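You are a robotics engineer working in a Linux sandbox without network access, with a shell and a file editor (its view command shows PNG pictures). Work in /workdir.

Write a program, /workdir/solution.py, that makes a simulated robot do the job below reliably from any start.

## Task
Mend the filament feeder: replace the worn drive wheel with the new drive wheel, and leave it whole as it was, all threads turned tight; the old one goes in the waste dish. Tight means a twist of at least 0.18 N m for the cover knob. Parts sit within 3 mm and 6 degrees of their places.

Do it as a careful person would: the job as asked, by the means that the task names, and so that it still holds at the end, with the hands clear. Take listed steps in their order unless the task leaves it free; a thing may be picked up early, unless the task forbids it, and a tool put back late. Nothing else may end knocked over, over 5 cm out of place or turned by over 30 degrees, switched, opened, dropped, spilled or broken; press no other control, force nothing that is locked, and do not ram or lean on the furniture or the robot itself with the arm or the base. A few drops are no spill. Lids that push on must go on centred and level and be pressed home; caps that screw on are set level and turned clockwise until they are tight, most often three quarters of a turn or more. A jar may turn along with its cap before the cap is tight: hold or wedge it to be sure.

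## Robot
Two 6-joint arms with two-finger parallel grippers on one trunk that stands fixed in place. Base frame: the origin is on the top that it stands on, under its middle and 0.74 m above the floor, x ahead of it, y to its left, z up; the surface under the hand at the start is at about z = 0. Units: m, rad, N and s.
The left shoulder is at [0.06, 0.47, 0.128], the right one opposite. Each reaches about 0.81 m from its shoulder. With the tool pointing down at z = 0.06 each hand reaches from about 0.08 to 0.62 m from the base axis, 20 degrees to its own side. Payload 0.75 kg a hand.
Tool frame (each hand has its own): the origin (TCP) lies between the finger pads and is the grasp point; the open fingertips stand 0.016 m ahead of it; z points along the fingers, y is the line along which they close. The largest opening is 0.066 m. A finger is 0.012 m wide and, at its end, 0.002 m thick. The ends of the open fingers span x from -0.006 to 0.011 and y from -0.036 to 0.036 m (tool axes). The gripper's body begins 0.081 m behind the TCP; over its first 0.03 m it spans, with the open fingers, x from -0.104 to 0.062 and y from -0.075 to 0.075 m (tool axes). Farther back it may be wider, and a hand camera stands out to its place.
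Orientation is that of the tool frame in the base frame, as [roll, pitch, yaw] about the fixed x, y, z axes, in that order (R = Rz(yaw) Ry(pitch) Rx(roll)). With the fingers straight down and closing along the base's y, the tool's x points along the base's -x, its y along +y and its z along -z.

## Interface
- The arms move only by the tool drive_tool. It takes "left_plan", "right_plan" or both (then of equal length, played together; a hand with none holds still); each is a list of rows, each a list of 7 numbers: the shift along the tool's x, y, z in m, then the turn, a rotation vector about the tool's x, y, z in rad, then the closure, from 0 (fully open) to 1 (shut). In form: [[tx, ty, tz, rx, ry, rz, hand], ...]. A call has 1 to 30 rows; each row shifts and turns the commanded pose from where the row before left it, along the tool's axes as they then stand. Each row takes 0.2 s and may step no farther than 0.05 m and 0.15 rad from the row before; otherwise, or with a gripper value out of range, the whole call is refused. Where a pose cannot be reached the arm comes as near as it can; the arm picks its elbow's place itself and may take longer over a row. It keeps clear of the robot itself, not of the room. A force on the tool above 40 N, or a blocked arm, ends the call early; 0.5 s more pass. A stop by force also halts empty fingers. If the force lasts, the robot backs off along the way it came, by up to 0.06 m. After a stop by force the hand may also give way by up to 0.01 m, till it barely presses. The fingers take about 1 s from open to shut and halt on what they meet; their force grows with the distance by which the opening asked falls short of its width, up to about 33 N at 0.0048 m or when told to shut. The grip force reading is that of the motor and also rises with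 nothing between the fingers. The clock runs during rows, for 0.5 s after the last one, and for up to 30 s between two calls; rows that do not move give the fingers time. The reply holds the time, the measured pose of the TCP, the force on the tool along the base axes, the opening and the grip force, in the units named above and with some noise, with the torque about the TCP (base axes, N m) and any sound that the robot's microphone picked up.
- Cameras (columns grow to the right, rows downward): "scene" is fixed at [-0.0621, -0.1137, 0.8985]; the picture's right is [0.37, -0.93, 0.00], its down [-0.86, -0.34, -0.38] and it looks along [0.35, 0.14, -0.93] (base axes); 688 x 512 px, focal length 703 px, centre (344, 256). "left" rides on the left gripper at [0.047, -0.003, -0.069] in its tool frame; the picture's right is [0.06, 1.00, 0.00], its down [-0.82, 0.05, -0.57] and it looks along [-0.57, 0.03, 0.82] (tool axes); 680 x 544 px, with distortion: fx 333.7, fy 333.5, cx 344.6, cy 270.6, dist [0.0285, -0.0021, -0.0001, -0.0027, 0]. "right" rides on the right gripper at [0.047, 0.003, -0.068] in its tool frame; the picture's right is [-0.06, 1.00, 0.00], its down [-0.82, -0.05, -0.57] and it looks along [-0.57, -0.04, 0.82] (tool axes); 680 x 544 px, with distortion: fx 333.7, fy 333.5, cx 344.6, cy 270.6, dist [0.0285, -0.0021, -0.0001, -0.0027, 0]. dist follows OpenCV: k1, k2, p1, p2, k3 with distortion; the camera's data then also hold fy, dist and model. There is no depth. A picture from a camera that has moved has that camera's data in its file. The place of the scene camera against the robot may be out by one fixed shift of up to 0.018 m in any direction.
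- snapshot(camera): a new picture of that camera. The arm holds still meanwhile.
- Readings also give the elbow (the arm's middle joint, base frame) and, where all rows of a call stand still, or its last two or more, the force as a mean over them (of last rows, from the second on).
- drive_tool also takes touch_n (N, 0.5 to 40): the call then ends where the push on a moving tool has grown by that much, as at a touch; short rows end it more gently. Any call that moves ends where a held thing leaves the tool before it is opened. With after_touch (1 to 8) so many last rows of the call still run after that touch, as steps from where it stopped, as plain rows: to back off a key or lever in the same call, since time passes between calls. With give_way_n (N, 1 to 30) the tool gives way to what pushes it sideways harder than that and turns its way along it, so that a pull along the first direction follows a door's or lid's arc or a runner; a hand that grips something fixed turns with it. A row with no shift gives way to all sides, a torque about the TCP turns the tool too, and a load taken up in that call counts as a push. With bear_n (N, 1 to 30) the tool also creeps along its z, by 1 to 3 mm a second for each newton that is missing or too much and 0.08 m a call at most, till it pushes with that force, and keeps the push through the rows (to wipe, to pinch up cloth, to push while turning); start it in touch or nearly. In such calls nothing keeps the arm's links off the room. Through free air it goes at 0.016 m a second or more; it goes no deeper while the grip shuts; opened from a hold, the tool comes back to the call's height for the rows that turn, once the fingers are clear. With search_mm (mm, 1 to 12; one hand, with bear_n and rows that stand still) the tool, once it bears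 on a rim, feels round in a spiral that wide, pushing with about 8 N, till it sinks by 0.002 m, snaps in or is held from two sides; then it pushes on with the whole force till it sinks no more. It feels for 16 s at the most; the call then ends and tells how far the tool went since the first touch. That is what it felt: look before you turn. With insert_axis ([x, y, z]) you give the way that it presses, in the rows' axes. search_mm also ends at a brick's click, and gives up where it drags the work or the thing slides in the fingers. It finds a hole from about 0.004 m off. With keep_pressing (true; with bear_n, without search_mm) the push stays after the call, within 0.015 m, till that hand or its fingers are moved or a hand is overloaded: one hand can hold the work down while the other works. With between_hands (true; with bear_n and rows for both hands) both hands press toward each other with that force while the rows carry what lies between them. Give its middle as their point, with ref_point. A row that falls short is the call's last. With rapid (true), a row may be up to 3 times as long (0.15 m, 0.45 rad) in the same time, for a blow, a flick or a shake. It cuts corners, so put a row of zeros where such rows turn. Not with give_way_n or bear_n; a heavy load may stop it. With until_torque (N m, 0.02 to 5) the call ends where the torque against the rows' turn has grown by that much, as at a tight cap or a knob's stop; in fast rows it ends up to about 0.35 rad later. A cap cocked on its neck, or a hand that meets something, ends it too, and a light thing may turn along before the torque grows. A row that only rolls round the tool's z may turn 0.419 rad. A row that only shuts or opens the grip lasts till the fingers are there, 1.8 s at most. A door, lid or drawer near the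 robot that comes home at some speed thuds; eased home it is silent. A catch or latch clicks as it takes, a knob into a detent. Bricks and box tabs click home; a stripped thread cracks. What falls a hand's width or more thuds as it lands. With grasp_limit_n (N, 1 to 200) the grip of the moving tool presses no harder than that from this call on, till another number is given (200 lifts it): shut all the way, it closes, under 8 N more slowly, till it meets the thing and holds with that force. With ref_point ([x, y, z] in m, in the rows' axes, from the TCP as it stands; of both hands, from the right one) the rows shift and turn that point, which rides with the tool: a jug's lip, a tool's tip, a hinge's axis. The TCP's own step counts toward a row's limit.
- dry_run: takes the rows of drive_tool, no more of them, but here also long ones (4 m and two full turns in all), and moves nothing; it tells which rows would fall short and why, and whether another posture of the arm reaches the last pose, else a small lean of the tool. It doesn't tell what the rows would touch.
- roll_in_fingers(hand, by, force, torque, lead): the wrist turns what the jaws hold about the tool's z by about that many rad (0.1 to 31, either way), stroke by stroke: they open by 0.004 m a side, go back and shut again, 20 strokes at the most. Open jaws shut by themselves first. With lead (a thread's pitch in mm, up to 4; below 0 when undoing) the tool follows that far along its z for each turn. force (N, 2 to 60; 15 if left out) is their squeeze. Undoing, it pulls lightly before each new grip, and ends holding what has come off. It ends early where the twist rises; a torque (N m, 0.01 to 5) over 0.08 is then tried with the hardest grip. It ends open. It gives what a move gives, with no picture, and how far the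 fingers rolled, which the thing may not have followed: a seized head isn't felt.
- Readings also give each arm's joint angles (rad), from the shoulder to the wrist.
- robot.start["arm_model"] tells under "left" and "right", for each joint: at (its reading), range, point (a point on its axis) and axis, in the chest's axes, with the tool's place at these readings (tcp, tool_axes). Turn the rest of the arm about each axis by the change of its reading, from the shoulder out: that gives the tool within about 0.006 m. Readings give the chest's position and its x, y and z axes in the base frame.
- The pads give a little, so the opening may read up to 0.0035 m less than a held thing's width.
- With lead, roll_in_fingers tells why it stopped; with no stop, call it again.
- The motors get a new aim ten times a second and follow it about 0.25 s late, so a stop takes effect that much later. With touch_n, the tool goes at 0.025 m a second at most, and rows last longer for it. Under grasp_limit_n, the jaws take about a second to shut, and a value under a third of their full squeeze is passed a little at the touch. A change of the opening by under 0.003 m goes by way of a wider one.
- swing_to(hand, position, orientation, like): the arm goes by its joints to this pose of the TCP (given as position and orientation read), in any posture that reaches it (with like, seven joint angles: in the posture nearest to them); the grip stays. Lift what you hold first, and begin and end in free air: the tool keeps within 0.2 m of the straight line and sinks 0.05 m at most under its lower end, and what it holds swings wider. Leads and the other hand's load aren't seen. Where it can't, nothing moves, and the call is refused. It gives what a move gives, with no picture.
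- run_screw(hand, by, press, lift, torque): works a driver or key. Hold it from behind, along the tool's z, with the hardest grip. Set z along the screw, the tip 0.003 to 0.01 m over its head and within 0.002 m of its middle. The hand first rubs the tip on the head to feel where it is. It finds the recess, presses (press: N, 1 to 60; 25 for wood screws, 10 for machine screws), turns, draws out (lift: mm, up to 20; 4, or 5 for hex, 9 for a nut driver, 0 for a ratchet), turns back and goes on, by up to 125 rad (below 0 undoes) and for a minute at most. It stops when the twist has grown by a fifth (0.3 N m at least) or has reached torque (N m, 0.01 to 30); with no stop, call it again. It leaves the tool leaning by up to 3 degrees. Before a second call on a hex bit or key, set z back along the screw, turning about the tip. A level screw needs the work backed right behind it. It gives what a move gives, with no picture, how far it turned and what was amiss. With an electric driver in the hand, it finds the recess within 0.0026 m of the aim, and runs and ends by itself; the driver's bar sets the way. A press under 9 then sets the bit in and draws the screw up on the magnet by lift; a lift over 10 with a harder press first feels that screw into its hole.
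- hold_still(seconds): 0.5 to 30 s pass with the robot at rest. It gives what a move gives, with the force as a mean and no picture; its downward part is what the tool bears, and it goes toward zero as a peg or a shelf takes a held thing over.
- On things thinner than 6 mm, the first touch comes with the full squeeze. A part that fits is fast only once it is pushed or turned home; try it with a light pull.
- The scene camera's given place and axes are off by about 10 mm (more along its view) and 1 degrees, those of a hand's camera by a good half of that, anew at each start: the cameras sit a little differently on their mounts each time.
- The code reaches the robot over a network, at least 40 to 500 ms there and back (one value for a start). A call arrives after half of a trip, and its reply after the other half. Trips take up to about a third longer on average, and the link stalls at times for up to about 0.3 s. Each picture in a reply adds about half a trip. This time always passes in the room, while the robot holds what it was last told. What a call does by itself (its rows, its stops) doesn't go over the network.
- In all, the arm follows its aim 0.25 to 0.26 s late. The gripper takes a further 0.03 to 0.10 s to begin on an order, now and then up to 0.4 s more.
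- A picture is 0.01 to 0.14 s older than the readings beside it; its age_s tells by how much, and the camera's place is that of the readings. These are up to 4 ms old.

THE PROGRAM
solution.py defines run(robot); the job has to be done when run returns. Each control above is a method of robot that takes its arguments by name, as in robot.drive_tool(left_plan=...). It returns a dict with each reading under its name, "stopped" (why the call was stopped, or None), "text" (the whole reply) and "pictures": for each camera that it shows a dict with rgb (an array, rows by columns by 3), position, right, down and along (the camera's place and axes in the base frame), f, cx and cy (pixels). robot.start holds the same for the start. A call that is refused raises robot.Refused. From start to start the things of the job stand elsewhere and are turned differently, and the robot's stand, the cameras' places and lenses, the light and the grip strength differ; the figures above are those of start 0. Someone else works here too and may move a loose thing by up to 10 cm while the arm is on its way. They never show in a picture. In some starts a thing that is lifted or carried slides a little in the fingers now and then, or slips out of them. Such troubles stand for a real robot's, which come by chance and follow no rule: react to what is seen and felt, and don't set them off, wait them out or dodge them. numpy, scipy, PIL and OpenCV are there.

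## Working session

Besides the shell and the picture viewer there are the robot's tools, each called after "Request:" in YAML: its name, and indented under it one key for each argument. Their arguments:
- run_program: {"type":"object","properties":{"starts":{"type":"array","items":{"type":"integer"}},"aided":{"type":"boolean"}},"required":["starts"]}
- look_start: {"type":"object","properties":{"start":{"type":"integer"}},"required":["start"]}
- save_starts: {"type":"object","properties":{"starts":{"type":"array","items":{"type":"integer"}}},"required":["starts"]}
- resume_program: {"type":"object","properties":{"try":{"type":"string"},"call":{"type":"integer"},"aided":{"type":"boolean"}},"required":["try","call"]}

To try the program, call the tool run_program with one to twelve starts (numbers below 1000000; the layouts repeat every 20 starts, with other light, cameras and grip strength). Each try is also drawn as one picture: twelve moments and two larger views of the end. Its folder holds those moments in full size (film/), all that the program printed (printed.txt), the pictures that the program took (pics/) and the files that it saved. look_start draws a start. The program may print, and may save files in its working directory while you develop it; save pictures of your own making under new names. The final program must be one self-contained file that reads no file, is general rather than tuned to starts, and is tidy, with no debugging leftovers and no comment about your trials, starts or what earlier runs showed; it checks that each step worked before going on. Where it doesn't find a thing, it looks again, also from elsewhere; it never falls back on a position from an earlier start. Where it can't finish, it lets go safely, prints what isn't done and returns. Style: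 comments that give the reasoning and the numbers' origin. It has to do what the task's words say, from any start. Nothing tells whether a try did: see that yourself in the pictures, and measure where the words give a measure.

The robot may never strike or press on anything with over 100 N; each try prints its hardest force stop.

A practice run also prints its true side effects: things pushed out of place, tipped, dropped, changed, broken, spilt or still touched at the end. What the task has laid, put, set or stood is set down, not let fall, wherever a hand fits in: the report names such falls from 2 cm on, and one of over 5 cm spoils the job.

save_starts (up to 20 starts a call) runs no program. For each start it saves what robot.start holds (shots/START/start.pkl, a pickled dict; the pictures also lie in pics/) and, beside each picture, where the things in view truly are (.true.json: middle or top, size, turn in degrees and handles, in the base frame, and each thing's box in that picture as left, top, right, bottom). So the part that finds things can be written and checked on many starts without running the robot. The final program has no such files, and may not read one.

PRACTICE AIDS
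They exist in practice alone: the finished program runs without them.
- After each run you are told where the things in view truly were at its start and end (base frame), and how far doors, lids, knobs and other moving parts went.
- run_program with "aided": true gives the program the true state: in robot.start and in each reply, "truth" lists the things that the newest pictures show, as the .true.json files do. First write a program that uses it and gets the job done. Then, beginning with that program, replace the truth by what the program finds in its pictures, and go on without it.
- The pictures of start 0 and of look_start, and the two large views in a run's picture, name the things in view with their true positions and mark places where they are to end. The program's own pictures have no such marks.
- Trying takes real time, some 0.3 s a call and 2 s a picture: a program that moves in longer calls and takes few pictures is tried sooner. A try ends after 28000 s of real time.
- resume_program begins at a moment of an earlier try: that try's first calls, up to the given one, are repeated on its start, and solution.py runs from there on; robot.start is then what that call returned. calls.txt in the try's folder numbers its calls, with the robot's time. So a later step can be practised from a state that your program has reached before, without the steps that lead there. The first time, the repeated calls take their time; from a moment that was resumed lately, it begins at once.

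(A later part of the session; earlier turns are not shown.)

```bash
cd /workdir && sed -n 1,420p src/d_job.py
```

```text
# ------------------------------------------------------------------ the job

TRAVEL = 0.15       # height of the TCP at which hand and load clear the feeder
REACH = 0.55        # level distance from the shoulder up to which a hand works well pointing down
LEAN = np.pi / 6    # up to this lean the gripper's body stays clear of the table
THREAD = 0.006      # the knob runs off its thread this far above the cover
TWIST = 0.33        # N m: the 0.18 asked for, plus the wrist's friction and the reading's scatter
LOBE = np.pi / 5    # the knob has ten lobes
ALL_ROUND = np.radians(np.arange(0, 360, 12))
FEEDER, TABLE, HAND, WASTE, ASTRAY = "on its seat", "on the table", "in the hand", "in the waste dish", "astray"

# By how much (m, rad) a guessed pose may be off, for a thing that stands and for one that may lean.
STANDING, LEANING = [0.02, 0.02, 0.006, 0.02, 0.02, 0.2], [0.008, 0.008, 0.008, 0.2, 0.2, 0.2]
# A part in plain sight has over 0.85 of its edges in place; chance fits stay under 0.7.
SURE, FOUND = 0.85, 0.72


def hand_boxes(opening):
    """Boxes round the fingers, the camera and the gripper's body: low and high corners in the tool's frame."""
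    half = opening / 2
    return np.array([((-0.007, -half - 0.004, 0.008), (0.011, half + 0.004, TIP)),
                     ((-0.008, -half - 0.011, -0.012), (0.017, half + 0.011, 0.008)),
                     ((-0.016, -half - 0.026, -0.081), (0.030, half + 0.026, -0.012)),
                     ((0.025, -0.025, -0.13), (0.085, 0.025, -0.052)),
                     ((-0.115, -0.075, -0.3), (0.07, 0.075, -0.081))])


def clearance(poses, things, opening=OPENING):
    """The least distance between the hand, at any of these poses, and these things."""
    points = np.vstack([apply(thing.pose, piece.edges[::3, :3]) for thing in things for piece in thing.shape])
    low, high = hand_boxes(opening).transpose(1, 0, 2)[:, :, None]
    local = [apply(inv(T), points) for T in poses]
    return min(np.maximum(low - P, P - high).max(2).min() for P in local)


class Job:
    def __init__(self, robot):
        self.robot = robot
        self.arms = [Arm(robot, side) for side in ("left", "right")]
        self.arm = None         # the arm at work; the other one is parked
        self.held = None        # the part in its fingers
        self.in_hand = None     # that part's pose in the tool's frame
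        self.missed = []        # the tool's poses at which a grasp has failed
        self.table = None       # the scene picture with nothing moved yet
        self.scene_shift = np.zeros(3)
        self.rise = 0.0         # height of the knob's foot over the cover
        self.tight = False

        wheel = dict(seat=(0, 0, 60.3), free=77, holes=[(0, 0, 0)], pinch=(0, 0, 4), width=16.8, opening=26,
                     turns=[0], grips=range(0, 360, 12), headings=[90, -90])
        self.worn = Part("worn wheel", wheel_shape(9.0), (18, 18, 14.8), [ANY], FEEDER, **wheel)
        self.new = Part("new wheel", wheel_shape(8.7), (18, 18, 14.8), [YELLOW, ANY], TABLE, **wheel)
        # The lead lets the camera see the feeder past the held cover's end.
        self.cover = Part("cover", cover_shape(), (80, 52, 8), [TEAL], FEEDER, seat=(0, 0, 78), free=99.5,
                          holes=[(*STUD, 0), (*PIN, 0), (-PIN[0], PIN[1], 0)], pinch=(0, -0.9, 1.5), lead=7,
                          width=51.6, opening=64.6, turns=[-4, 0, 4, 176, 180, 184], grips=[0, 180], headings=[0, 180])
        self.knob = Part("knob", knob_shape(), (27, 27, 13.3), [YELLOW], FEEDER, seat=(*STUD, 86), free=99.5,
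                         holes=[(0, 0, 0)], pinch=(0, 0, 5.5), width=25.4, opening=38.4,
                         turns=range(0, 36, 6), grips=range(0, 360, 36), headings=range(0, 360, 12))
        self.parts = [self.worn, self.new, self.cover, self.knob]
        self.feeder = Thing("feeder", None, (108, 88, 100))
        self.waste = Thing("waste dish", dish_shape(22), (120, 100, 22), [RED])
        self.spares = Thing("spares dish", dish_shape(13), (120, 100, 13), [GREEN])
        self.pole = Thing("pole", pole_shape(), (120, 120, 500))    # the robot's trunk
        self.pole.pose = np.eye(4)
        self.bare_feeder = feeder_shape()
        self.put(self.new, TABLE)

    def put(self, part, place):
        """Note where a part is now, and what the feeder then looks like."""
        part.place, self.held = place, part if place == HAND else None
        self.feeder.shape = list(self.bare_feeder)
        if FEEDER in (self.worn.place, self.new.place):
            self.feeder.shape += wheel_shape(8.85, 60.3)
        if self.cover.place == FEEDER:
            self.feeder.shape += cover_shape(78)
        if self.knob.place == FEEDER:
            self.feeder.shape.append(cylinder(*STUD, (86, 105), 14.5, drawn=False))

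    def lying(self, but=None):
        """The things known to stand on the table."""
        things = [self.pole, self.feeder, self.waste, self.spares]
        things += [part for part in self.parts if part.place in (TABLE, WASTE)]
        return [thing for thing in things if thing.pose is not None and thing is not but]

    def seat_of(self, part, rise=0.0):
        return self.feeder.pose @ shift(*part.seat) @ shift(z=rise)

    # ---- getting about

    def merit(self, poses, things, opening=OPENING):
        """Rate the hand's poses: first by reach and 3 mm of room, then by more room and an easy wrist."""
        room = clearance(poses, things, opening)
        wrist, overreach = max(abs(self.arm.wrist_at(T)) for T in poses), max(map(self.arm.overreach, poses))
        return 100 * (min(room - 0.003, 0) - overreach) + min(room, 0.03) - 0.002 * wrist - 10 * (wrist > WRIST)

    def travel(self, goal):
        """Rise to the travel height and go over to a pose's place, round the pole."""
        arm = self.arm

        def aloft(T):
            return arm.within_reach(shift(z=max(0, TRAVEL - T[2, 3])) @ T)

        if arm.pose[2, 3] < TRAVEL - 0.01:
            arm.move(aloft(arm.pose))
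        route = [aloft(goal)]
        if clearance(arm.between(arm.pose, route[0]), [self.pole]) < 0.02:
            hub = (0.23, np.sign(arm.shoulder[1]) * 0.1, TRAVEL)    # the hand can turn all round there
            wrists = [np.clip(arm.wrist_at(T), -2.5, 2.5) + arm.bearing(hub) - arm.bearing(T[:3, 3])
                      for T in (arm.pose, goal)]
            route = [hanging(hub, arm.bearing(hub) - np.clip(wrist, -WRIST, WRIST)) for wrist in wrists] + route
        for T in route:
            arm.move(T, 0.035)

    def hover(self, place):
        """Go to above a place, or as near to it as pole and reach allow, and open empty fingers wide."""
        place = place[:2] * max(1, 0.13 / norm(place[:2]))
        poses = [self.arm.within_reach(hanging((*place, TRAVEL), heading)) for heading in ALL_ROUND]
        self.travel(max(poses, key=lambda T: self.merit([T], [self.pole])))
        if not self.held and self.arm.closure > 0.1:
            self.arm.grip(OPENING)

    def park(self):
        """Take the arm to its own side, out of the other's way and out of the scene picture."""
        side = np.sign(self.arm.shoulder[1])
        self.travel(hanging((0.3, side * 0.47, 0.16), -side * 0.8))

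    def use(self, arm):
        if self.arm not in (arm, None):
            self.park()
        self.arm = arm

    def nearest_arm(self, place):
        return min(self.arms, key=lambda arm: arm.span(place))

    def carrier(self, start, goal):
        """The arm for a way: one that reaches both ends, else the one that reaches the first."""
        arms = [arm for arm in self.arms if max(arm.span(start), arm.span(goal)) < REACH]
        return min(arms, key=lambda arm: arm.span(goal)) if arms else self.nearest_arm(start)

    # ---- looking

    def overview(self):
        """A scene picture, with the dishes' places brought up to date from it."""
        view = View(self.robot.snapshot(camera="scene")["pictures"]["scene"])
        view.pose = shift(*self.scene_shift) @ view.pose
        self.sight_dishes(view)
        return view

    def look(self):
        """A hand picture with the fingers and their load masked; the load is measured on the way."""
        arm = self.arm
        view = arm.look()
        if self.held:
            self.check_hold()
            self.sight_load(view)
            view.block_out(apply(arm.pose @ self.in_hand, corners_of(self.held.shape)))
        for side in (-1, 1):
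            view.block_out(apply(arm.pose, finger_corners(arm.width, side)))
        return view

    def lookouts(self, near):
        """Pictures of the whole table: the scene camera's, then the hands' from all over, nearest first."""
        self.park()
        yield self.overview()
        spots = [np.array([x, y, 0]) for x in (0.17, 0.33) for y in (-0.27, -0.09, 0.09, 0.27)]
        for spot in sorted(spots, key=lambda spot: norm(spot - near)):
            if not self.held:
                self.use(self.nearest_arm(spot))
            self.hover(spot)
            view = self.look()
            self.sight_dishes(view)
            yield view

    def at_hand(self, pose):
        """Whether a place is on the work table, within the arms' reach."""
        x, y, _ = place = pose[:3, 3]
        return x > -0.05 and abs(y) < 0.45 and np.hypot(x, y) > 0.065 and self.nearest_arm(place).span(place) < 0.7

    def sight_dishes(self, view):
        for dish in (self.waste, self.spares):
            dish.pose = next(filter(self.at_hand, dish.candidates(view)), dish.pose)

    def holds(self):
        return self.held is not None and self.arm.width > self.held.width - 0.004

    def check_hold(self):
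        if not self.holds():
            raise Trouble(f"the {self.held.name} has left the fingers")

    def sight_load(self, view):
        """Measure the held part, which may have slid or swung between the pads."""
        tool, part, spread = self.arm.pose, self.held, [0.005] * 3 + [0.1] * 3
        fit = match(view, [tool @ self.in_hand], part.shape, 0.004, spread)
        if fit[1] < 0.75:
            slid = [tool @ shift(z=out) @ tipped(self.in_hand, turn([0, swing, 0]), np.array([0, 0, TIP / 2]))
                    for swing in np.radians(range(-30, 31, 10)) for out in (-0.004, 0, 0.004)]
            guesses = [T for pose in slid for T in turned(pose, part.turns)]
            fit = best_of([fit, match(view, guesses, part.shape, 0.006, spread)])
        print(f"  in hand {part.name} {fit[1]:.2f}", self.arm.gap(self.in_hand, inv(tool) @ fit[0]) * [1e3, 1e3, 1e3, 57, 57, 57])
        if fit[1] > 0.65:
            self.in_hand = inv(tool) @ fit[0]

    def calibrate(self):
        """Measure the hand camera's place with the pale table behind the dark fingers."""
        arm, side, fits = self.arm, np.sign(self.arm.shoulder[1]), []
        for heading in (1.1, 1.7, 0.5):
            self.travel(hanging((0.26, side * 0.47, TRAVEL), -side * heading))
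            arm.move(shift(z=-0.04) @ arm.pose)
            fits.append(arm.find_mount())
            if fits[-1][1] > SURE:
                break
        arm.mount, share = best_of(fits)
        print("  mount", [fit[1] for fit in fits], arm.gap(arm.stated_mount, arm.mount) * 1000)
        if share < 0.5:
            raise Trouble(f"the {arm.side} camera does not show its fingers")

    def survey(self):
        """Measure both hand cameras, and find the feeder, the dishes and the new wheel."""
        for arm in self.arms:
            self.use(arm)
            self.calibrate()
        self.park()
        self.table = self.overview()
        self.feeder.pose = self.closed_feeder(self.table)
        if self.feeder.pose is None:
            self.seek_feeder()
        seen = self.feeder.pose[:3, 3]
        self.use(self.nearest_arm(seen))
        self.seek_feeder()
        # The scene camera is out by a fixed shift of a few centimetres at the most.
        if norm(self.feeder.pose[:3, 3] - seen) < 0.05:
            self.scene_shift = self.feeder.pose[:3, 3] - seen
        self.table.pose = shift(*self.scene_shift) @ self.table.pose
        self.sight_dishes(self.table)
        self.new.pose = next(iter(self.likely_places(self.new, self.table)), None)
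        print("  scene shift", self.scene_shift)

    # ---- finding the feeder

    def closed_feeder(self, view):
        """The feeder's pose by the colours of its cover and knob, or None."""
        for cover in filter(self.at_hand, self.cover.candidates(view, 0.078)):
            for knob in self.knob.candidates(view, 0.086):
                x, y = apply(inv(cover), knob[:3, 3])[:2]
                if abs(x) < 0.01 and 0.01 < abs(y) < 0.03:
                    return cover @ standing((0, 0, -0.078), np.pi * (y > 0))
        return None

    def sight_feeder(self, view, span, level):
        """Measure the feeder. With `level`, it also tells by how much the arm's readings are out."""
        arm, feeder = self.arm, self.feeder
        guess = shift(z=-feeder.pose[2, 3]) @ feeder.pose
        spread = [0.02, 0.02, 0.02, 0.06, 0.06, 0.15] if level else [0.02, 0.02, 0.002, 0.003, 0.003, 0.1]
        least = 0.05 if self.held is self.cover and not level else 0.25

        def enough(T, share, margin=0.0):
            # Glare takes many of its edges; but a poor fit that has strayed may have caught on the wrong ones.
            strayed = norm(arm.gap(guess, T) / ([0.003] * 3 + [0.03] * 3)) > 1
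            return share > (0.65 if strayed else 0.45) + margin

        T, share = match(view, [guess], feeder.shape, 0.004, spread, least)
        print(f"  feeder {level} {share:.2f}", arm.gap(feeder.pose, T) * [1e3, 1e3, 1e3, 57, 57, 57])
        if not enough(T, share, 0.2):
            wider = match(view, turned(guess, np.radians(range(-20, 21, 4))), feeder.shape, span, spread, 2 * least)
            T, share = best_of([(T, share), wider])
            print(f"  feeder wide {share:.2f}", arm.gap(feeder.pose, T) * [1e3, 1e3, 1e3, 57, 57, 57])
        if not enough(T, share):
            return False
        if level:
            T = inv(view.pose) @ T
            arm.level_by(T)
            view.pose = arm.camera
            T = view.pose @ T
        feeder.pose = upright(T, 0.085)
        return True

    def check_feeder(self, level=False):
        """Measure the feeder from close by. Under the held cover too little of it may show."""
        view = self.look()
        if self.held is self.cover:
            self.sight_feeder(view, 0.008, False)
        elif not self.sight_feeder(view, 0.025, level):
            raise Trouble("the feeder is not where it was")
        return view

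    def visit_feeder(self):
        """Look for the feeder at its last place: from above, or from beside if the cover is in the way."""
        if self.held is self.cover:
            over = self.cover.grasp(self.seat_of(self.cover, 0.055), self.heading_at_feeder(self.cover))
            self.travel(max((over @ shift(y=y) for y in (-0.085, 0.085)), key=lambda T: self.merit([T], [self.pole])))
        else:
            self.hover(self.feeder.pose[:3, 3])
        return self.sight_feeder(self.look(), 0.055, True)

    def seek_feeder(self):
        feeder = self.feeder
        if feeder.pose is not None and self.visit_feeder():
            return
        for view in self.lookouts((0.25, 0, 0) if feeder.pose is None else feeder.pose[:3, 3]):
            pose = self.closed_feeder(view)
            if pose is None and feeder.pose is not None:
                T, share = match(view, turned(feeder.pose, np.radians(range(-30, 31, 6))), feeder.shape, 0.12,
                                 [0.02, 0.02, 0.002, 0.003, 0.003, 0.1])
                pose = upright(T, 0) if share > 0.5 else None
            if pose is not None:
                feeder.pose = pose
                if self.visit_feeder():
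                    return
        raise Trouble("the feeder was not found")

    def seated(self, part, view):
        """Measure a part that should be on its seat; tell whether it is."""
        knob = part is self.knob
        guesses = turned(self.seat_of(part, self.rise * knob), part.turns if knob else [0])
        T, share = match(view, guesses, part.shape, 0.004, [0.002, 0.002, 0.01, 0.03, 0.03, 0.3])
        T = inv(self.seat_of(part)) @ T
        print(f"  seated {part.name} {share:.2f}", T[:3, 3] * 1000, np.degrees(T[:2, 2]), np.degrees(yaw_of(T)).round(1))
        # One picture tells a height to about 2 mm.
        if share < 0.6 or norm(T[:2, 3]) > 0.003 or T[2, 3] > 0.0035 + THREAD * knob or tilt_of(T) > 0.07:
            return False
        part.pose = self.seat_of(part, T[2, 3]) @ standing((0, 0, 0), yaw_of(T))
        if knob:
            self.rise = T[2, 3]
        return True

    # ---- finding loose parts

    def likely_places(self, part, view):
        """Where a loose part may be by its colour. One that has gone astray may also lie on the feeder."""
        feeder = view.silhouette(apply(self.feeder.pose, corners_of(self.feeder.shape)), 6)
        places = part.candidates(view, 0.002, 2.2, feeder)
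        if part.place == ASTRAY:
            for z in (0.013, 0.086 if self.cover.place == FEEDER else 0.06):    # its plate and its top
                places = [T for T in part.candidates(view, z, 2.2) if self.feeder.gap_to(T[:3, 3]) == 0] + places
        others = [other.pose[:3, 3] for other in self.parts if other in self.lying(but=part)]
        return [T for T in places if self.at_hand(T) and all(norm(T[:3, 3] - other) > 0.02 for other in others)]

    def sight(self, part, view, searches):
        """Measure a loose part by the best of these searches (guesses, span, spread); give that fit's share."""
        def fits():
            for guesses, span, spread in searches:
                T, share = match(view, guesses, part.shape, span, spread)
                # A smaller round thing nearer to the camera looks alike, and so do the two wheels but for the brass.
                risen = apply(T, part.middle)[2] - apply(guesses[0], part.middle)[2]
                yellow = view.share_of(YELLOW, apply(T, corners_of(part.shape))) > 0.15
                print(f"   try {share:.2f}", apply(T, part.middle) * 1000, round(np.degrees(tilt_of(T))), round(risen * 1000), yellow)
                if abs(risen) < 0.018 and yellow == (YELLOW in part.hues):
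                    yield part.facing_up(T), share

        T, share = best_of(fits())
        print(f"  sight {part.name} {share:.2f}", T is not None and self.arm.gap(part.pose, T) * [1e3, 1e3, 1e3, 57, 57, 57])
        if share > FOUND:
            # The arm's readings lean by up to 6 degrees, so what leans by less than twice that stands.
            part.pose = upright(T, part.size[2]) if tilt_of(T) < 0.2 else T
        return share

    def follow(self, part, span):
        """Measure a loose part afresh near its last pose."""
        spread = STANDING if tilt_of(part.pose) < 0.01 else LEANING
        if self.sight(part, self.look(), [([part.pose], span, spread)]) < FOUND:
            raise Trouble(f"the {part.name} is not where it was")

    def visit(self, part):
        """Look for a loose part from above its last place; tell whether it was found."""
        self.hover(part.pose[:3, 3])
        view = self.look()
        self.sight_dishes(view)
        places = self.likely_places(part, view)[:8] + [upright(part.pose, 0)] + [self.seat_of(part)] * (part.place == ASTRAY)
        searches = [(turned(T, part.turns), 0.008, STANDING) for T in places]
        if self.sight(part, view, searches) > SURE:
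            return True
        return self.sight(part, view, searches + [(part.postures(T), 0.008, LEANING) for T in places]) > FOUND

    def seek(self, part):
        """Find a loose part, and note what kind of place it is in."""
        def places():
            if part.pose is not None:
                yield part.pose
            for view in self.lookouts((self.feeder if part.pose is None else part).pose[:3, 3]):
                for pose in self.likely_places(part, view)[:2]:
                    self.use(self.nearest_arm(pose[:3, 3]))
                    yield pose

        for part.pose in places():
            if self.visit(part):
                return self.put(part, self.place_of(part))
        raise Trouble(f"the {part.name} was not found")

    def place_of(self, part):
        middle = apply(part.pose, part.middle)
        if middle[2] < 0.045:
            in_dish = part is self.worn and self.waste.pose is not None and self.waste.gap_to(middle) == 0
            return WASTE if in_dish else TABLE
        if norm(middle - apply(self.seat_of(part), part.middle)) < 0.015:
            self.put(part, FEEDER)
            view = self.look()
            if self.sight_feeder(view, 0.025, True) and self.seated(part, view):
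                return FEEDER
        return ASTRAY

    # ---- taking

    def heading_at_feeder(self, part):
        return max(part.headings, key=lambda heading: self.merit([part.grasp(self.seat_of(part), heading)], [self.pole]))

    def best_grip(self, part):
        """Heading and lean of the hand for a loose part: along the part's axis, as far as there is room."""
        wanted = self.heading_at_feeder(part)

        def merit(grip):
            T = part.grasp(part.pose, *grip)
            tried = sum(norm(Arm.gap(T, old) / ([0.01] * 3 + [0.4] * 3)) < 1 for old in self.missed)
            return (self.merit([T, T @ shift(z=-0.04)], self.lying(but=part), part.opening)
                    - 0.2 * tilt_of(inv(part.pose) @ T) - 0.1 * tried - 0.04 * (part is self.cover and grip[0] != wanted))

        grips = [(heading, LEAN * lean) for heading in part.grips for lean in (0, -0.5, 0.5, -1, 1)]
        return max((grip for grip in grips if tilt_of(part.grasp(part.pose, *grip)) < LEAN + 0.1), key=merit)
```

```bash
cd /workdir && sed -n 420,800p src/d_job.py; cat src/z_dev.py
```

```text
        return max((grip for grip in grips if tilt_of(part.grasp(part.pose, *grip)) < LEAN + 0.1), key=merit)

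    def close_on(self, part, grip, measure):
        """Come down round a part, measuring it afresh at each height, and shut the fingers on it."""
        arm = self.arm

        def grasp(height):
            return part.grasp(part.pose, *grip) @ shift(z=-height)

        self.travel(grasp(0.04))
        arm.grip(part.opening)
        for height in (0.04, 0.018, 0.006):
            arm.move(grasp(height))
            measure(height)
        self.missed.append(grasp(0))
        arm.move(grasp(0))
        print("  grasp miss", np.degrees(grip).round(), arm.gap(grasp(0), arm.pose) * [1e3, 1e3, 1e3, 57, 57, 57])
        self.take_hold(part)
        self.missed.pop()

    def take_hold(self, part):
        arm = self.arm
        if abs(arm.grip(0) - part.width) > 0.003:
            raise Trouble(f"the fingers missed the {part.name}")
        print("  width", arm.width)
        hand = arm.pose @ frame(turn([np.pi, 0, 0]))    # its z axis points from the part to the hand
        self.in_hand = inv(arm.pose) @ hand @ part.facing_up(inv(hand) @ part.pose)
        self.in_hand[1, 3] -= apply(self.in_hand, part.middle)[1]     # the fingers centre it
        self.put(part, HAND)

    def pull_off(self, part):
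        """Draw the held part straight up off its pegs, watching that the feeder stays behind."""
        arm = self.arm
        top, before = arm.pose, self.misplacement(part)[1]
        for rise in (0.004, 0.010, part.free - part.seat[2] + 0.008):
            arm.move(shift(z=rise) @ top, 0.004)
            print("  pulled", arm.gap(top, arm.pose) * 1000, arm.width, arm.reply[arm.side + "_force"])
            self.check_feeder()
            if rise > 0.008 and self.misplacement(part)[1] < before + 0.002:
                arm.move(top, 0.004)
                self.let_go(part, FEEDER)
                raise Trouble(f"the {part.name} does not come off")

    def take_off(self, part):
        def measure(height):
            self.check_feeder(level=height > 0.01)
            part.pose = self.seat_of(part)

        part.pose = self.seat_of(part)
        self.close_on(part, (self.heading_at_feeder(part), 0.0), measure)
        self.pull_off(part)

    def pick_up(self, part, goal):
        if part.pose is not None:
            self.use(self.carrier(part.pose[:3, 3], goal))
        self.seek(part)
        place, on_feeder = part.pose[:3, 3], part.place == ASTRAY
        if part.place not in (TABLE, ASTRAY) or part is not self.due():
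            return      # it has turned up where it may stay
        if self.arm.span(place) > REACH and self.arm is not self.nearest_arm(place):
            return      # it has turned up on the other arm's side
        self.close_on(part, self.best_grip(part), lambda height: self.follow(part, 0.025 if height > 0.02 else 0.006))
        if on_feeder:
            self.pull_off(part)

    # ---- putting down

    def holding(self, place, heading):
        """The tool's pose that has the held part upright with its foot at this place.

        The hand leans by 30 degrees at the most. A wheel that was taken lying then still
        leans as much, well short of the 50 at which it would fall on its side again.
        """
        T = standing(place, heading - heading_of(inv(self.in_hand))) @ inv(self.in_hand)
        axis = np.cross(T[:3, 2], [0, 0, -1])
        return tipped(T, turn(max(0, tilt_of(T) - LEAN) * axis / (norm(axis) + 1e-9)), place + self.held.middle)

    def free_spot(self, part, arms):
        """Bare table that these arms reach, with room for the part and for the hand."""
        spots = np.array([(x, y, 0) for x in np.arange(0.1, 0.4, 0.01) for y in np.arange(-0.34, 0.35, 0.01)])
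        radius = norm(part.size[:2]) / 2
        spans = np.array([norm(spots[:, :2] - arm.shoulder[:2], axis=1) for arm in arms])
        room = np.min([thing.gap_to(spots) - radius for thing in self.lying(but=part)]
                      + [norm(spots - self.feeder.pose[:3, 3], axis=1) - 0.11, norm(spots, axis=1) - 0.16], axis=0)
        # The scene picture shows the table's edge, and whatever else may lie about.
        _, saturation, brightness = self.table.tints
        bare = (saturation < 0.2) & (brightness > 0.5) & (self.table.clear > 0)
        rim = spots[:, None] + ring(0, 0, 0, radius + 0.02, 16)
        share = bare[self.table.index(self.table.pixel(apply(inv(self.table.pose), rim)))].mean(1)
        merit = (np.minimum(room, 0.035) + 0.1 * share - (spans.max(0) > REACH - 0.005)
                 - 0.03 * np.abs(spans - 0.36).max(0) - 0.03 * norm(spots - self.feeder.pose[:3, 3], axis=1))
        print("  spot", spots[merit.argmax()], "room", room[merit.argmax()], "bare", share[merit.argmax()])
        return spots[merit.argmax()]

    def set_down(self, part, spot, place):
        arm = self.arm
        heading = max(ALL_ROUND, key=lambda heading: self.merit([self.holding(spot, heading)], self.lying(), part.opening))
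        self.travel(self.holding(spot, heading))
        arm.move(self.holding(spot + [0, 0, 0.04], heading))
        view = self.look()
        print("  red", view.share_of(RED, ring(*spot, 0.03, 12)))
        if place == WASTE and view.share_of(RED, ring(*spot, 0.03, 12)) < 0.6:
            raise Trouble("the waste dish is not where it was")
        arm.move(self.holding(spot + [0, 0, 0.012], heading), 0.01)
        if not arm.lower(0.03):
            raise Trouble(f"there was nothing under the {part.name}")
        print("  set down", (arm.pose @ self.in_hand)[:3, 3], arm.upthrust)
        self.let_go(part, TABLE)
        part.pose[2, 3] = spot[2]
        arm.move(shift(z=0.04) @ arm.pose)
        self.follow(part, 0.01)
        self.put(part, place)

    def let_go(self, part, place):
        arm = self.arm
        arm.ease()
        self.check_hold()
        part.pose = upright(arm.pose @ self.in_hand, part.middle[2])
        arm.grip(part.opening)
        self.put(part, place)

    def put_aside(self, part, arms):
        self.overview()
        self.set_down(part, self.free_spot(part, arms), TABLE)

    def discard(self, part):
        self.overview()
        if self.waste.pose is None and all(self.waste.pose is None for _ in self.lookouts(self.feeder.pose[:3, 3])):
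            raise Trouble("the waste dish was not found")
        self.hover(self.waste.pose[:3, 3])
        self.sight_dishes(self.look())
        self.set_down(part, self.waste.pose[:3, 3] + [0, 0, 0.004], WASTE)      # its floor is 4 mm thick

    # ---- putting on

    def well_held(self, part):
        """Whether the held part can go on with the hand nearly upright, and at a heading that has room."""
        turn_left = heading_of(inv(self.in_hand)) - self.heading_at_feeder(part)
        return tilt_of(self.in_hand) < 0.2 and (part is not self.cover or np.cos(turn_left) > 0)

    def misplacement(self, part):
        """How far the held part's holes are from their pegs, and its foot above its seat."""
        T = inv(self.seat_of(part)) @ self.arm.pose @ self.in_hand
        print("  offset", T[:3, 3] * 1000, np.degrees(T[:2, 2]), np.degrees(yaw_of(T)).round(1))
        return norm((apply(T, part.holes) - part.holes)[:, :2], axis=1).max(), T[2, 3]

    def slip_on(self, part):
        """Bring the held part's holes over their pegs and lower it till it rests."""
        arm, heading = self.arm, self.heading_at_feeder(part)
        top, rest = part.free - part.seat[2], THREAD * (part is self.knob)

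        def at(height):
            spin = 0 if part is self.cover else heading - heading_of(inv(self.in_hand))
            return self.seat_of(part, height) @ standing((0, 0, 0), spin) @ inv(self.in_hand)

        def measure(level=False):
            self.check_feeder(level)
            return self.misplacement(part)

        if part is self.cover:
            self.seek_feeder()
        self.travel(at(top + 0.03))
        for _ in range(3):
            for gap in (0.03, 0.018, 0.01):
                arm.move(at(top + gap), 0.012)
                measure(level=gap > 0.015)
            for gap in (0.006, 0.005, 0.004, 0.004):
                arm.move(at(top + gap), least=LEAST_FINE_STEP)
                aside, height = measure()
                if aside < 0.001:       # the pegs' tapers guide it in from there
                    break
            for push in range(4):
                touched = arm.lower(max(0, height) + 0.004)
                aside, height = measure()
                if height < -0.006:
                    raise Trouble(f"there was nothing under the {part.name}")
                if height < rest + 0.004:
                    if touched and aside < 0.0025:
                        return
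                elif height < top - 0.004:      # it has jammed on its way down: set it straight
                    arm.move(at(height), touching=True)
                elif push == 0:
                    arm.feel_for_peg()
                    aside, height = self.misplacement(part)
                else:
                    break
            arm.move(shift(z=top + 0.01 - height) @ arm.pose, 0.006)
        raise Trouble(f"the {part.name} would not go on")

    def fit(self, part):
        self.slip_on(part)
        self.let_go(part, FEEDER)
        self.rise = THREAD
        self.arm.move(shift(z=0.025) @ self.arm.pose, 0.01)
        if not self.seated(part, self.check_feeder()):
            raise Trouble(f"the {part.name} is not on its seat")

    # ---- the knob

    def over_knob(self, heading, height=0.0):
        return self.knob.grasp(self.seat_of(self.knob, self.rise + height), heading)

    def plan_stroke(self):
        """The headings, against the feeder, between which the wrist works the knob: half a turn where there is room."""
        def sweep(first):
            return [self.over_knob(first + LOBE * k) for k in np.arange(-0.5, lobes + 0.6, 0.5)]

        for lobes in (5, 4, 3):
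            first = max(ALL_ROUND, key=lambda first: self.merit(sweep(first), [self.pole]))
            if clearance(sweep(first), [self.pole]) > 0.008 and all(abs(self.arm.wrist_at(T)) < WRIST for T in sweep(first)):
                break
        return first, first + LOBE * lobes

    def measure_knob(self, level=False):
        if not self.seated(self.knob, self.check_feeder(level)):
            raise Trouble("the knob is not on its stud")

    def reach_knob(self, heading):
        self.travel(self.over_knob(heading))
        self.arm.grip(self.knob.opening)
        for height in (0.03, 0.014, 0.005, 0):
            self.arm.move(self.over_knob(heading, height))
            self.measure_knob(level=height > 0.01)

    def grip_knob(self):
        """Shut the fingers with each pad across two lobes: so the grip is firmest and turns nothing by itself."""
        arm, knob = self.arm, self.knob
        goal = knob.grasp(knob.pose, LOBE * round((heading_of(arm.pose) - yaw_of(knob.pose)) / LOBE))
        arm.settle(goal)
        print("  centred", arm.gap(goal, arm.pose) * [1e3, 1e3, 1e3, 57, 57, 57])
        if abs(arm.grip(0) - knob.width) > 0.003:
            raise Trouble("the fingers missed the knob")

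    def regrip_knob(self, heading):
        """Open, turn the wrist back to this heading, and tell how far the knob has risen since the last look."""
        arm, before = self.arm, self.rise
        arm.grip(self.knob.opening)
        if lobes := round((arm.wrist_at(self.over_knob(heading)) - arm.wrist_at(arm.pose)) / LOBE):
            arm.roll(lobes * LOBE)
        self.measure_knob()
        return self.rise - before

    def unscrew(self):
        """Undo the knob till a full turn, which is 1 mm on its thread, raises it no more; then lift it off."""
        (first, last), rises = self.plan_stroke(), []
        full_turn = int(np.ceil(1.9 * np.pi / (last - first)))
        self.reach_knob(first)
        while len(rises) < full_turn or self.rise < THREAD - 0.002 or sum(rises[-full_turn:]) > 0.0004:
            if len(rises) > 12 * full_turn:
                raise Trouble("the knob does not come off its thread")
            self.grip_knob()
            self.arm.roll(first - last)
            rises.append(self.regrip_knob(first))
        self.grip_knob()
        self.take_hold(self.knob)
        self.pull_off(self.knob)

    def screw(self):
        """Run the knob down and tighten it. If it doesn't run, it comes off for a new start."""
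        (first, last), rises = self.plan_stroke(), []
        self.reach_knob(last)
        while len(rises) < 6 or sum(rises[-6:]) < -0.0006:
            self.grip_knob()
            # A fast stroke runs on for 0.35 rad after a stop and would swing the feeder round.
            free = self.arm.roll(last - first, 0.4 if self.rise > 0.0016 else 0.11, until_torque=0.1)
            rises.append(self.regrip_knob(last))
            if not free and self.rise < 0.002:
                return self.tighten(last)
        self.unscrew()

    def tighten(self, heading):
        """Twist the knob till, in a fresh grip, it stands the full twist and hardly turns."""
        arm, knob = self.arm, self.knob
        for _ in range(8):
            before = inv(self.feeder.pose) @ knob.pose
            self.grip_knob()
            # Aiming 8 mm lower presses with some 15 N, which keeps the feeder from turning along.
            arm.move(shift(z=-0.008) @ arm.pose, touching=True)
            print("  pressed", arm.reply[arm.side + "_force"], arm.twist, arm.width); q = arm.q[5]
            reached = not arm.roll(0.3, 0.025, until_torque=TWIST) or arm.twist > TWIST
            print("  final", reached, np.degrees(arm.q[5] - q).round(1), arm.twist, arm.reply[arm.side + "_force"])
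            arm.ease()
            self.regrip_knob(heading)
            gained = (yaw_of(before) - yaw_of(inv(self.feeder.pose) @ knob.pose) + 0.15) % LOBE - 0.15
            print("  turned", np.degrees(gained).round(1))
            if reached and gained < 0.06:
                self.tight = True
                return
        raise Trouble("the knob does not get tight")

    # ---- the order of work

    def due(self):
        """The part to be dealt with next, or None when the job is done."""
        order = [part for part in self.parts if part.place in (HAND, ASTRAY)]
        if self.new.place != FEEDER:
            order += [part for part in (self.knob, self.cover, self.worn) if part.place == FEEDER]
            order += [self.new if self.worn.place == WASTE else self.worn]
        else:
            order += [self.cover if self.cover.place != FEEDER else None if self.tight else self.knob]
        return order[0]

    def advance(self, part):
        """Take a part one step farther."""
        goal = (self.waste if part is self.worn and self.waste.pose is not None else self.feeder).pose[:3, 3]
        going_on = part is self.new or self.new.place == FEEDER
        if part.place in (TABLE, ASTRAY):
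            self.pick_up(part, goal)
        elif part.place == FEEDER:
            self.use(self.carrier(self.feeder.pose[:3, 3], goal))
            if part is not self.knob:
                self.take_off(part)
            elif going_on:
                self.screw()
            else:
                self.unscrew()
        elif self.arm.span(goal) > REACH and self.arm is not self.nearest_arm(goal):
            self.put_aside(part, self.arms)     # the other arm takes it on from there
        elif part is self.worn:
            self.discard(part)
        elif going_on and self.well_held(part):
            self.fit(part)
        else:
            self.put_aside(part, [self.arm])

    def recover(self, part):
        """Get clear after a step with this part has failed, and take nothing about it for granted."""
        arm = self.arm
        if self.held and not self.holds():
            x, y = apply(arm.pose @ self.in_hand, part.middle)[:2]
            part.pose = standing((x, y, 0), yaw_of(arm.pose @ self.in_hand))
            self.put(part, ASTRAY)
        if not self.held:
            arm.ease()
            arm.grip(part.opening)
        if part.place in (HAND, FEEDER):
            self.seek_feeder()
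        if part.place == FEEDER:
            part.pose = self.seat_of(part)
            self.put(part, ASTRAY)

    def mend(self):
        """Work step by step. Thirteen steps do the job; the rest are there for hand-overs and troubles."""
        self.survey()
        failed = None
        for _ in range(40):
            try:
                if failed:
                    self.recover(failed)
                failed = self.due()
                if failed is None:
                    return
                self.advance(failed)
                failed = None
            except Trouble as trouble:
                print(f"Trouble: {trouble}.")
        raise Trouble("too many steps have failed")

    def leave(self):
        """End with empty hands, clear of the work."""
        with suppress(Trouble):
            if self.holds():
                self.put_aside(self.held, [self.arm])
        with suppress(Trouble):
            self.park()

    def undone(self):
        goals = {self.worn: WASTE, self.new: FEEDER, self.cover: FEEDER, self.knob: FEEDER}
        items = [f"the {part.name} is not {goal}" for part, goal in goals.items() if part.place != goal]
        return items + ["the knob has not been tightened"] * (not self.tight)


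def run(robot):
    job = Job(robot)
    try:
        job.mend()
    except Trouble as trouble:
        print(f"Giving up: {trouble}.")
    job.leave()
    print("Not done: " + "; ".join(job.undone()) + "." if job.undone() else "Done.")


import pickle as _pk, os as _os, time as _time, copy as _copy
_run=run
def _pack(out):
    o=dict(out)
    if o.get('pictures'): o['pictures']={k:dict(p,rgb=cv2.imencode('.png',p['rgb'])[1]) for k,p in o['pictures'].items()}
    return o
def _unpack(out):
    o=dict(out)
    if o.get('pictures'): o['pictures']={k:dict(p,rgb=cv2.imdecode(p['rgb'],1)) for k,p in o['pictures'].items()}
    return o
_THINGS=('worn','new','cover','knob','feeder','waste','spares')
def _state(j):
    plain=lambda o,skip=():{k:_copy.deepcopy(v) for k,v in vars(o).items() if k not in skip and isinstance(v,(np.ndarray,float,int,str,bool,np.generic,type(None)))}
    return dict(arms=[plain(a) for a in j.arms],things={n:{k:v for k,v in plain(getattr(j,n)).items() if k in('pose','place')} for n in _THINGS},
                job=plain(j,('arm','held')),arm=j.arms.index(j.arm) if j.arm else None,table=dict(plain(j.table),img=j.table.img.astype(np.uint8)))
def _restore(j,st):
    for a,d in zip(j.arms,st['arms']): vars(a).update(d)
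    for n,d in st['things'].items(): vars(getattr(j,n)).update({k:FEEDER if isinstance(v,str) and v=='on the feeder' else v for k,v in d.items()})
    vars(j).update(st['job']);j.arm=None if st['arm'] is None else j.arms[st['arm']]
    j.table=View.__new__(View);vars(j.table).update(st['table']);j.table.img=j.table.img.astype(np.float32)
    p=([p for p in j.parts if p.place==HAND]+[j.new])[0];j.put(p,p.place)
class _Spy:
    def __init__(s,r):
        s.r=r;s.Refused=r.Refused;s.n=0;s.start=r.start
        if REPLAY:
            s.start=_unpack(_pk.load(open('/workdir/runs/%s/states.pkl'%REPLAY[0],'rb'))['start']);s.n=_N[0]=REPLAY[1]
        _LOG.append(('start',_pack(s.start)));_STATES['start']=_LOG[0][1]
    def __getattr__(s,k):
        def f(**kw):
            s.n+=1;_N[0]=s.n
            out=getattr(s.r,k)(**kw);_LOG.append(('call',s.n,k,kw,_pack(out)))
            for ln in out.get('text','').split('\n'):
                if ln and not ln.startswith(('left_','right_','time_s','chest','left joints','right joints','stops so far')) and k!='snapshot': print('   >',ln[:300])
            return out
        return f
_LOG=[];_N=[0];_STATES={}
_look=Arm.look
def _l(self):
    v=_look(self)
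    _LOG.append(('look',_N[0],self.side,dict(pose=self.pose,mount=self.mount,reading=self.reading,width=self.width)))
    return v
Arm.look=_l
_advance=Job.advance
def _a(self,part):
    _STATES[_N[0]]=_state(self);print("STEP",part.name,part.place)
    return _advance(self,part)
Job.advance=_a
_survey=Job.survey
def _s(self):
    if not REPLAY: return _survey(self)
    _restore(self,_pk.load(open('/workdir/runs/%s/states.pkl'%REPLAY[0],'rb'))[REPLAY[1]])
    for a in self.arms:
        if a.side+'_position' in self.robot.r.start: a.note(self.robot.r.start)
    if 'TEST' in globals(): TEST(self);raise SystemExit
Job.survey=_s
_print=print
_DEV=[]
def print(*a,**k):
    if not _DEV: _DEV.append(open('dev.txt','w',buffering=1))
    _print('[%d]'%_N[0],*a,file=_DEV[0])
    if a and isinstance(a[0],str) and not a[0].startswith((' ','STEP','mount','scene')): _print('[%d]'%_N[0],*a,**k)
def run(robot):
    np.set_printoptions(precision=2, suppress=True, linewidth=160)
    try: _run(_Spy(robot))
    finally: _pk.dump(_LOG,open('log.pkl','wb'));_pk.dump(_STATES,open('states.pkl','wb'))
```

```bash
cd /workdir && cat tm.py | head -80; python3 tm.py 0 -v 2>&1 | grep -E "STEP|Trouble|Done|calls|pole" | head -50; cat ev.py; cat dv.py
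```

```text
import sys,mock,numpy as np,traceback
np.set_printoptions(precision=4,suppress=True,linewidth=160)
for st in map(int,[a for a in sys.argv[1:] if a.isdigit()]):
    ns={} if '-v' in sys.argv else {'print':lambda *a,**k:None}
    exec(compile(''.join(open('src/'+f).read() for f in('a_base.py','b_arm.py','c_things.py','d_job.py')),'solution.py','exec'),ns)
    m=mock.Mock(st,ns)
    for a in sys.argv[1:]:
        if '=' in a:exec(a,dict(ns,E=m.events))
    try:ns['run'](m)
    except Exception:traceback.print_exc()
    F=np.linalg.inv(m.W['feeder']);J=ns['Job'](m)
    print(st,'calls',m.n,'time %.0f'%m.t,'turns %.1f'%m.turns,{k:((F@m.W[k])[:3,3]*1000).round().tolist() for k in('new','cover','knob')},'worn',((np.linalg.inv(m.W['waste'])@m.W['worn'])[:3,3]*1000).round(),'pole %.3f'%ns['clearance']([t[2] for t in m.trace[::2]],[J.pole]),m.warn[:3],flush=True)
    if '-p' in sys.argv:
        c=[(ns['clearance']([t[2]],[J.pole]),t) for t in m.trace]
        last=None
        for v,t in c:
            if v<0.015 and t[0]!=last: last=t[0];print('   call',t[0],t[1],'%.3f'%min(a for a,b in c if b[0]==t[0]),t[2][:3,3],np.degrees(ns['heading_of'](t[2])).round())
Trouble: there was nothing under the cover.
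Trouble: there was nothing under the knob.
Done.
0 calls 483 time 648 turns 6.0 {'new': [-0.0, -1.0, 60.0], 'cover': [-0.0, -1.0, 78.0], 'knob': [0.0, -20.0, 86.0]} worn [2. 1. 4.] pole 0.024 []
"""events: true jumps of things between truth reports, per run"""
import sys,glob,numpy as np
from dv import load
for r in sorted(sum((glob.glob('runs/'+a+'*') for a in sys.argv[1:]),[])):
    L=load(r[5:]);last={};out=[]
    for e in L:
        if e[0]=='call':
            o=e[4]
            for t in o.get('truth',[]) or []:
                n=t['name'];c=np.array(t.get('centre',t.get('middle',[0,0,0])))
                if n in last and n!='waste' and 'cloth' not in n:
                    d=c-last[n][0]
                    tool=min(np.linalg.norm(np.array(o.get(s+'_position',[9,9,9]))-c) for s in('left','right')) if 'left_position' in o else 9
                    if np.linalg.norm(d[:2])>.012 and c[2]<.055 and last[n][0][2]<.055 and abs(d[2])<.008: out.append(f"  {n} calls {last[n][1]}->{e[1]} {last[n][0]}->{c} yaw {last[n][2]}->{t.get('yaw')}")
                last[n]=(c,e[1],t.get('yaw'))
            if o.get('stopped') and 'torque' not in o['stopped']: out.append(f"  call {e[1]} {o['stopped'][:120]}")
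    print(r);print('\n'.join(out))
import pickle,cv2,numpy as np,sys,glob
np.set_printoptions(precision=4, suppress=True, linewidth=170)
def load(run): return pickle.load(open(f'runs/{run}/log.pkl','rb'))
def looks(run):
    out=[]
    L=load(run);calls={e[1]:e for e in L if e[0]=='call'}
    for e in L:
        if e[0]=='look':
            d=dict(e[3]);p=d.get('pic') or calls[e[1]][4]['pictures'][e[2]]
            d['pic']=dict(p,rgb=cv2.imdecode(p['rgb'],1));d['n']=e[1];d['side']=e[2];d['truth']={o['name']:o for o in calls[e[1]][4].get('truth',[])};out.append(d)
    return out
def sheet(ims,cols,name='my/a.png'):
    ims=list(ims)
    while len(ims)%cols: ims.append(np.zeros_like(ims[0]))
    cv2.imwrite(name,np.vstack([np.hstack(ims[i:i+cols]) for i in range(0,len(ims),cols)]))
def show(run,ns=None,box=(140,0,540,400),k=1.0,cols=4):
    ims=[]
    for d in looks(run):
        if (ns is None or d['n'] in ns) and d['side']!='scene':
            im=d['pic']['rgb'][box[1]:box[3],box[0]:box[2],::-1];im=cv2.resize(im,None,fx=k,fy=k,interpolation=cv2.INTER_CUBIC if k>1 else cv2.INTER_AREA)
            cv2.putText(im,str(d['n']),(4,18),0,.6,(0,0,255),2);ims.append(im)
    sheet(ims,cols)
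```

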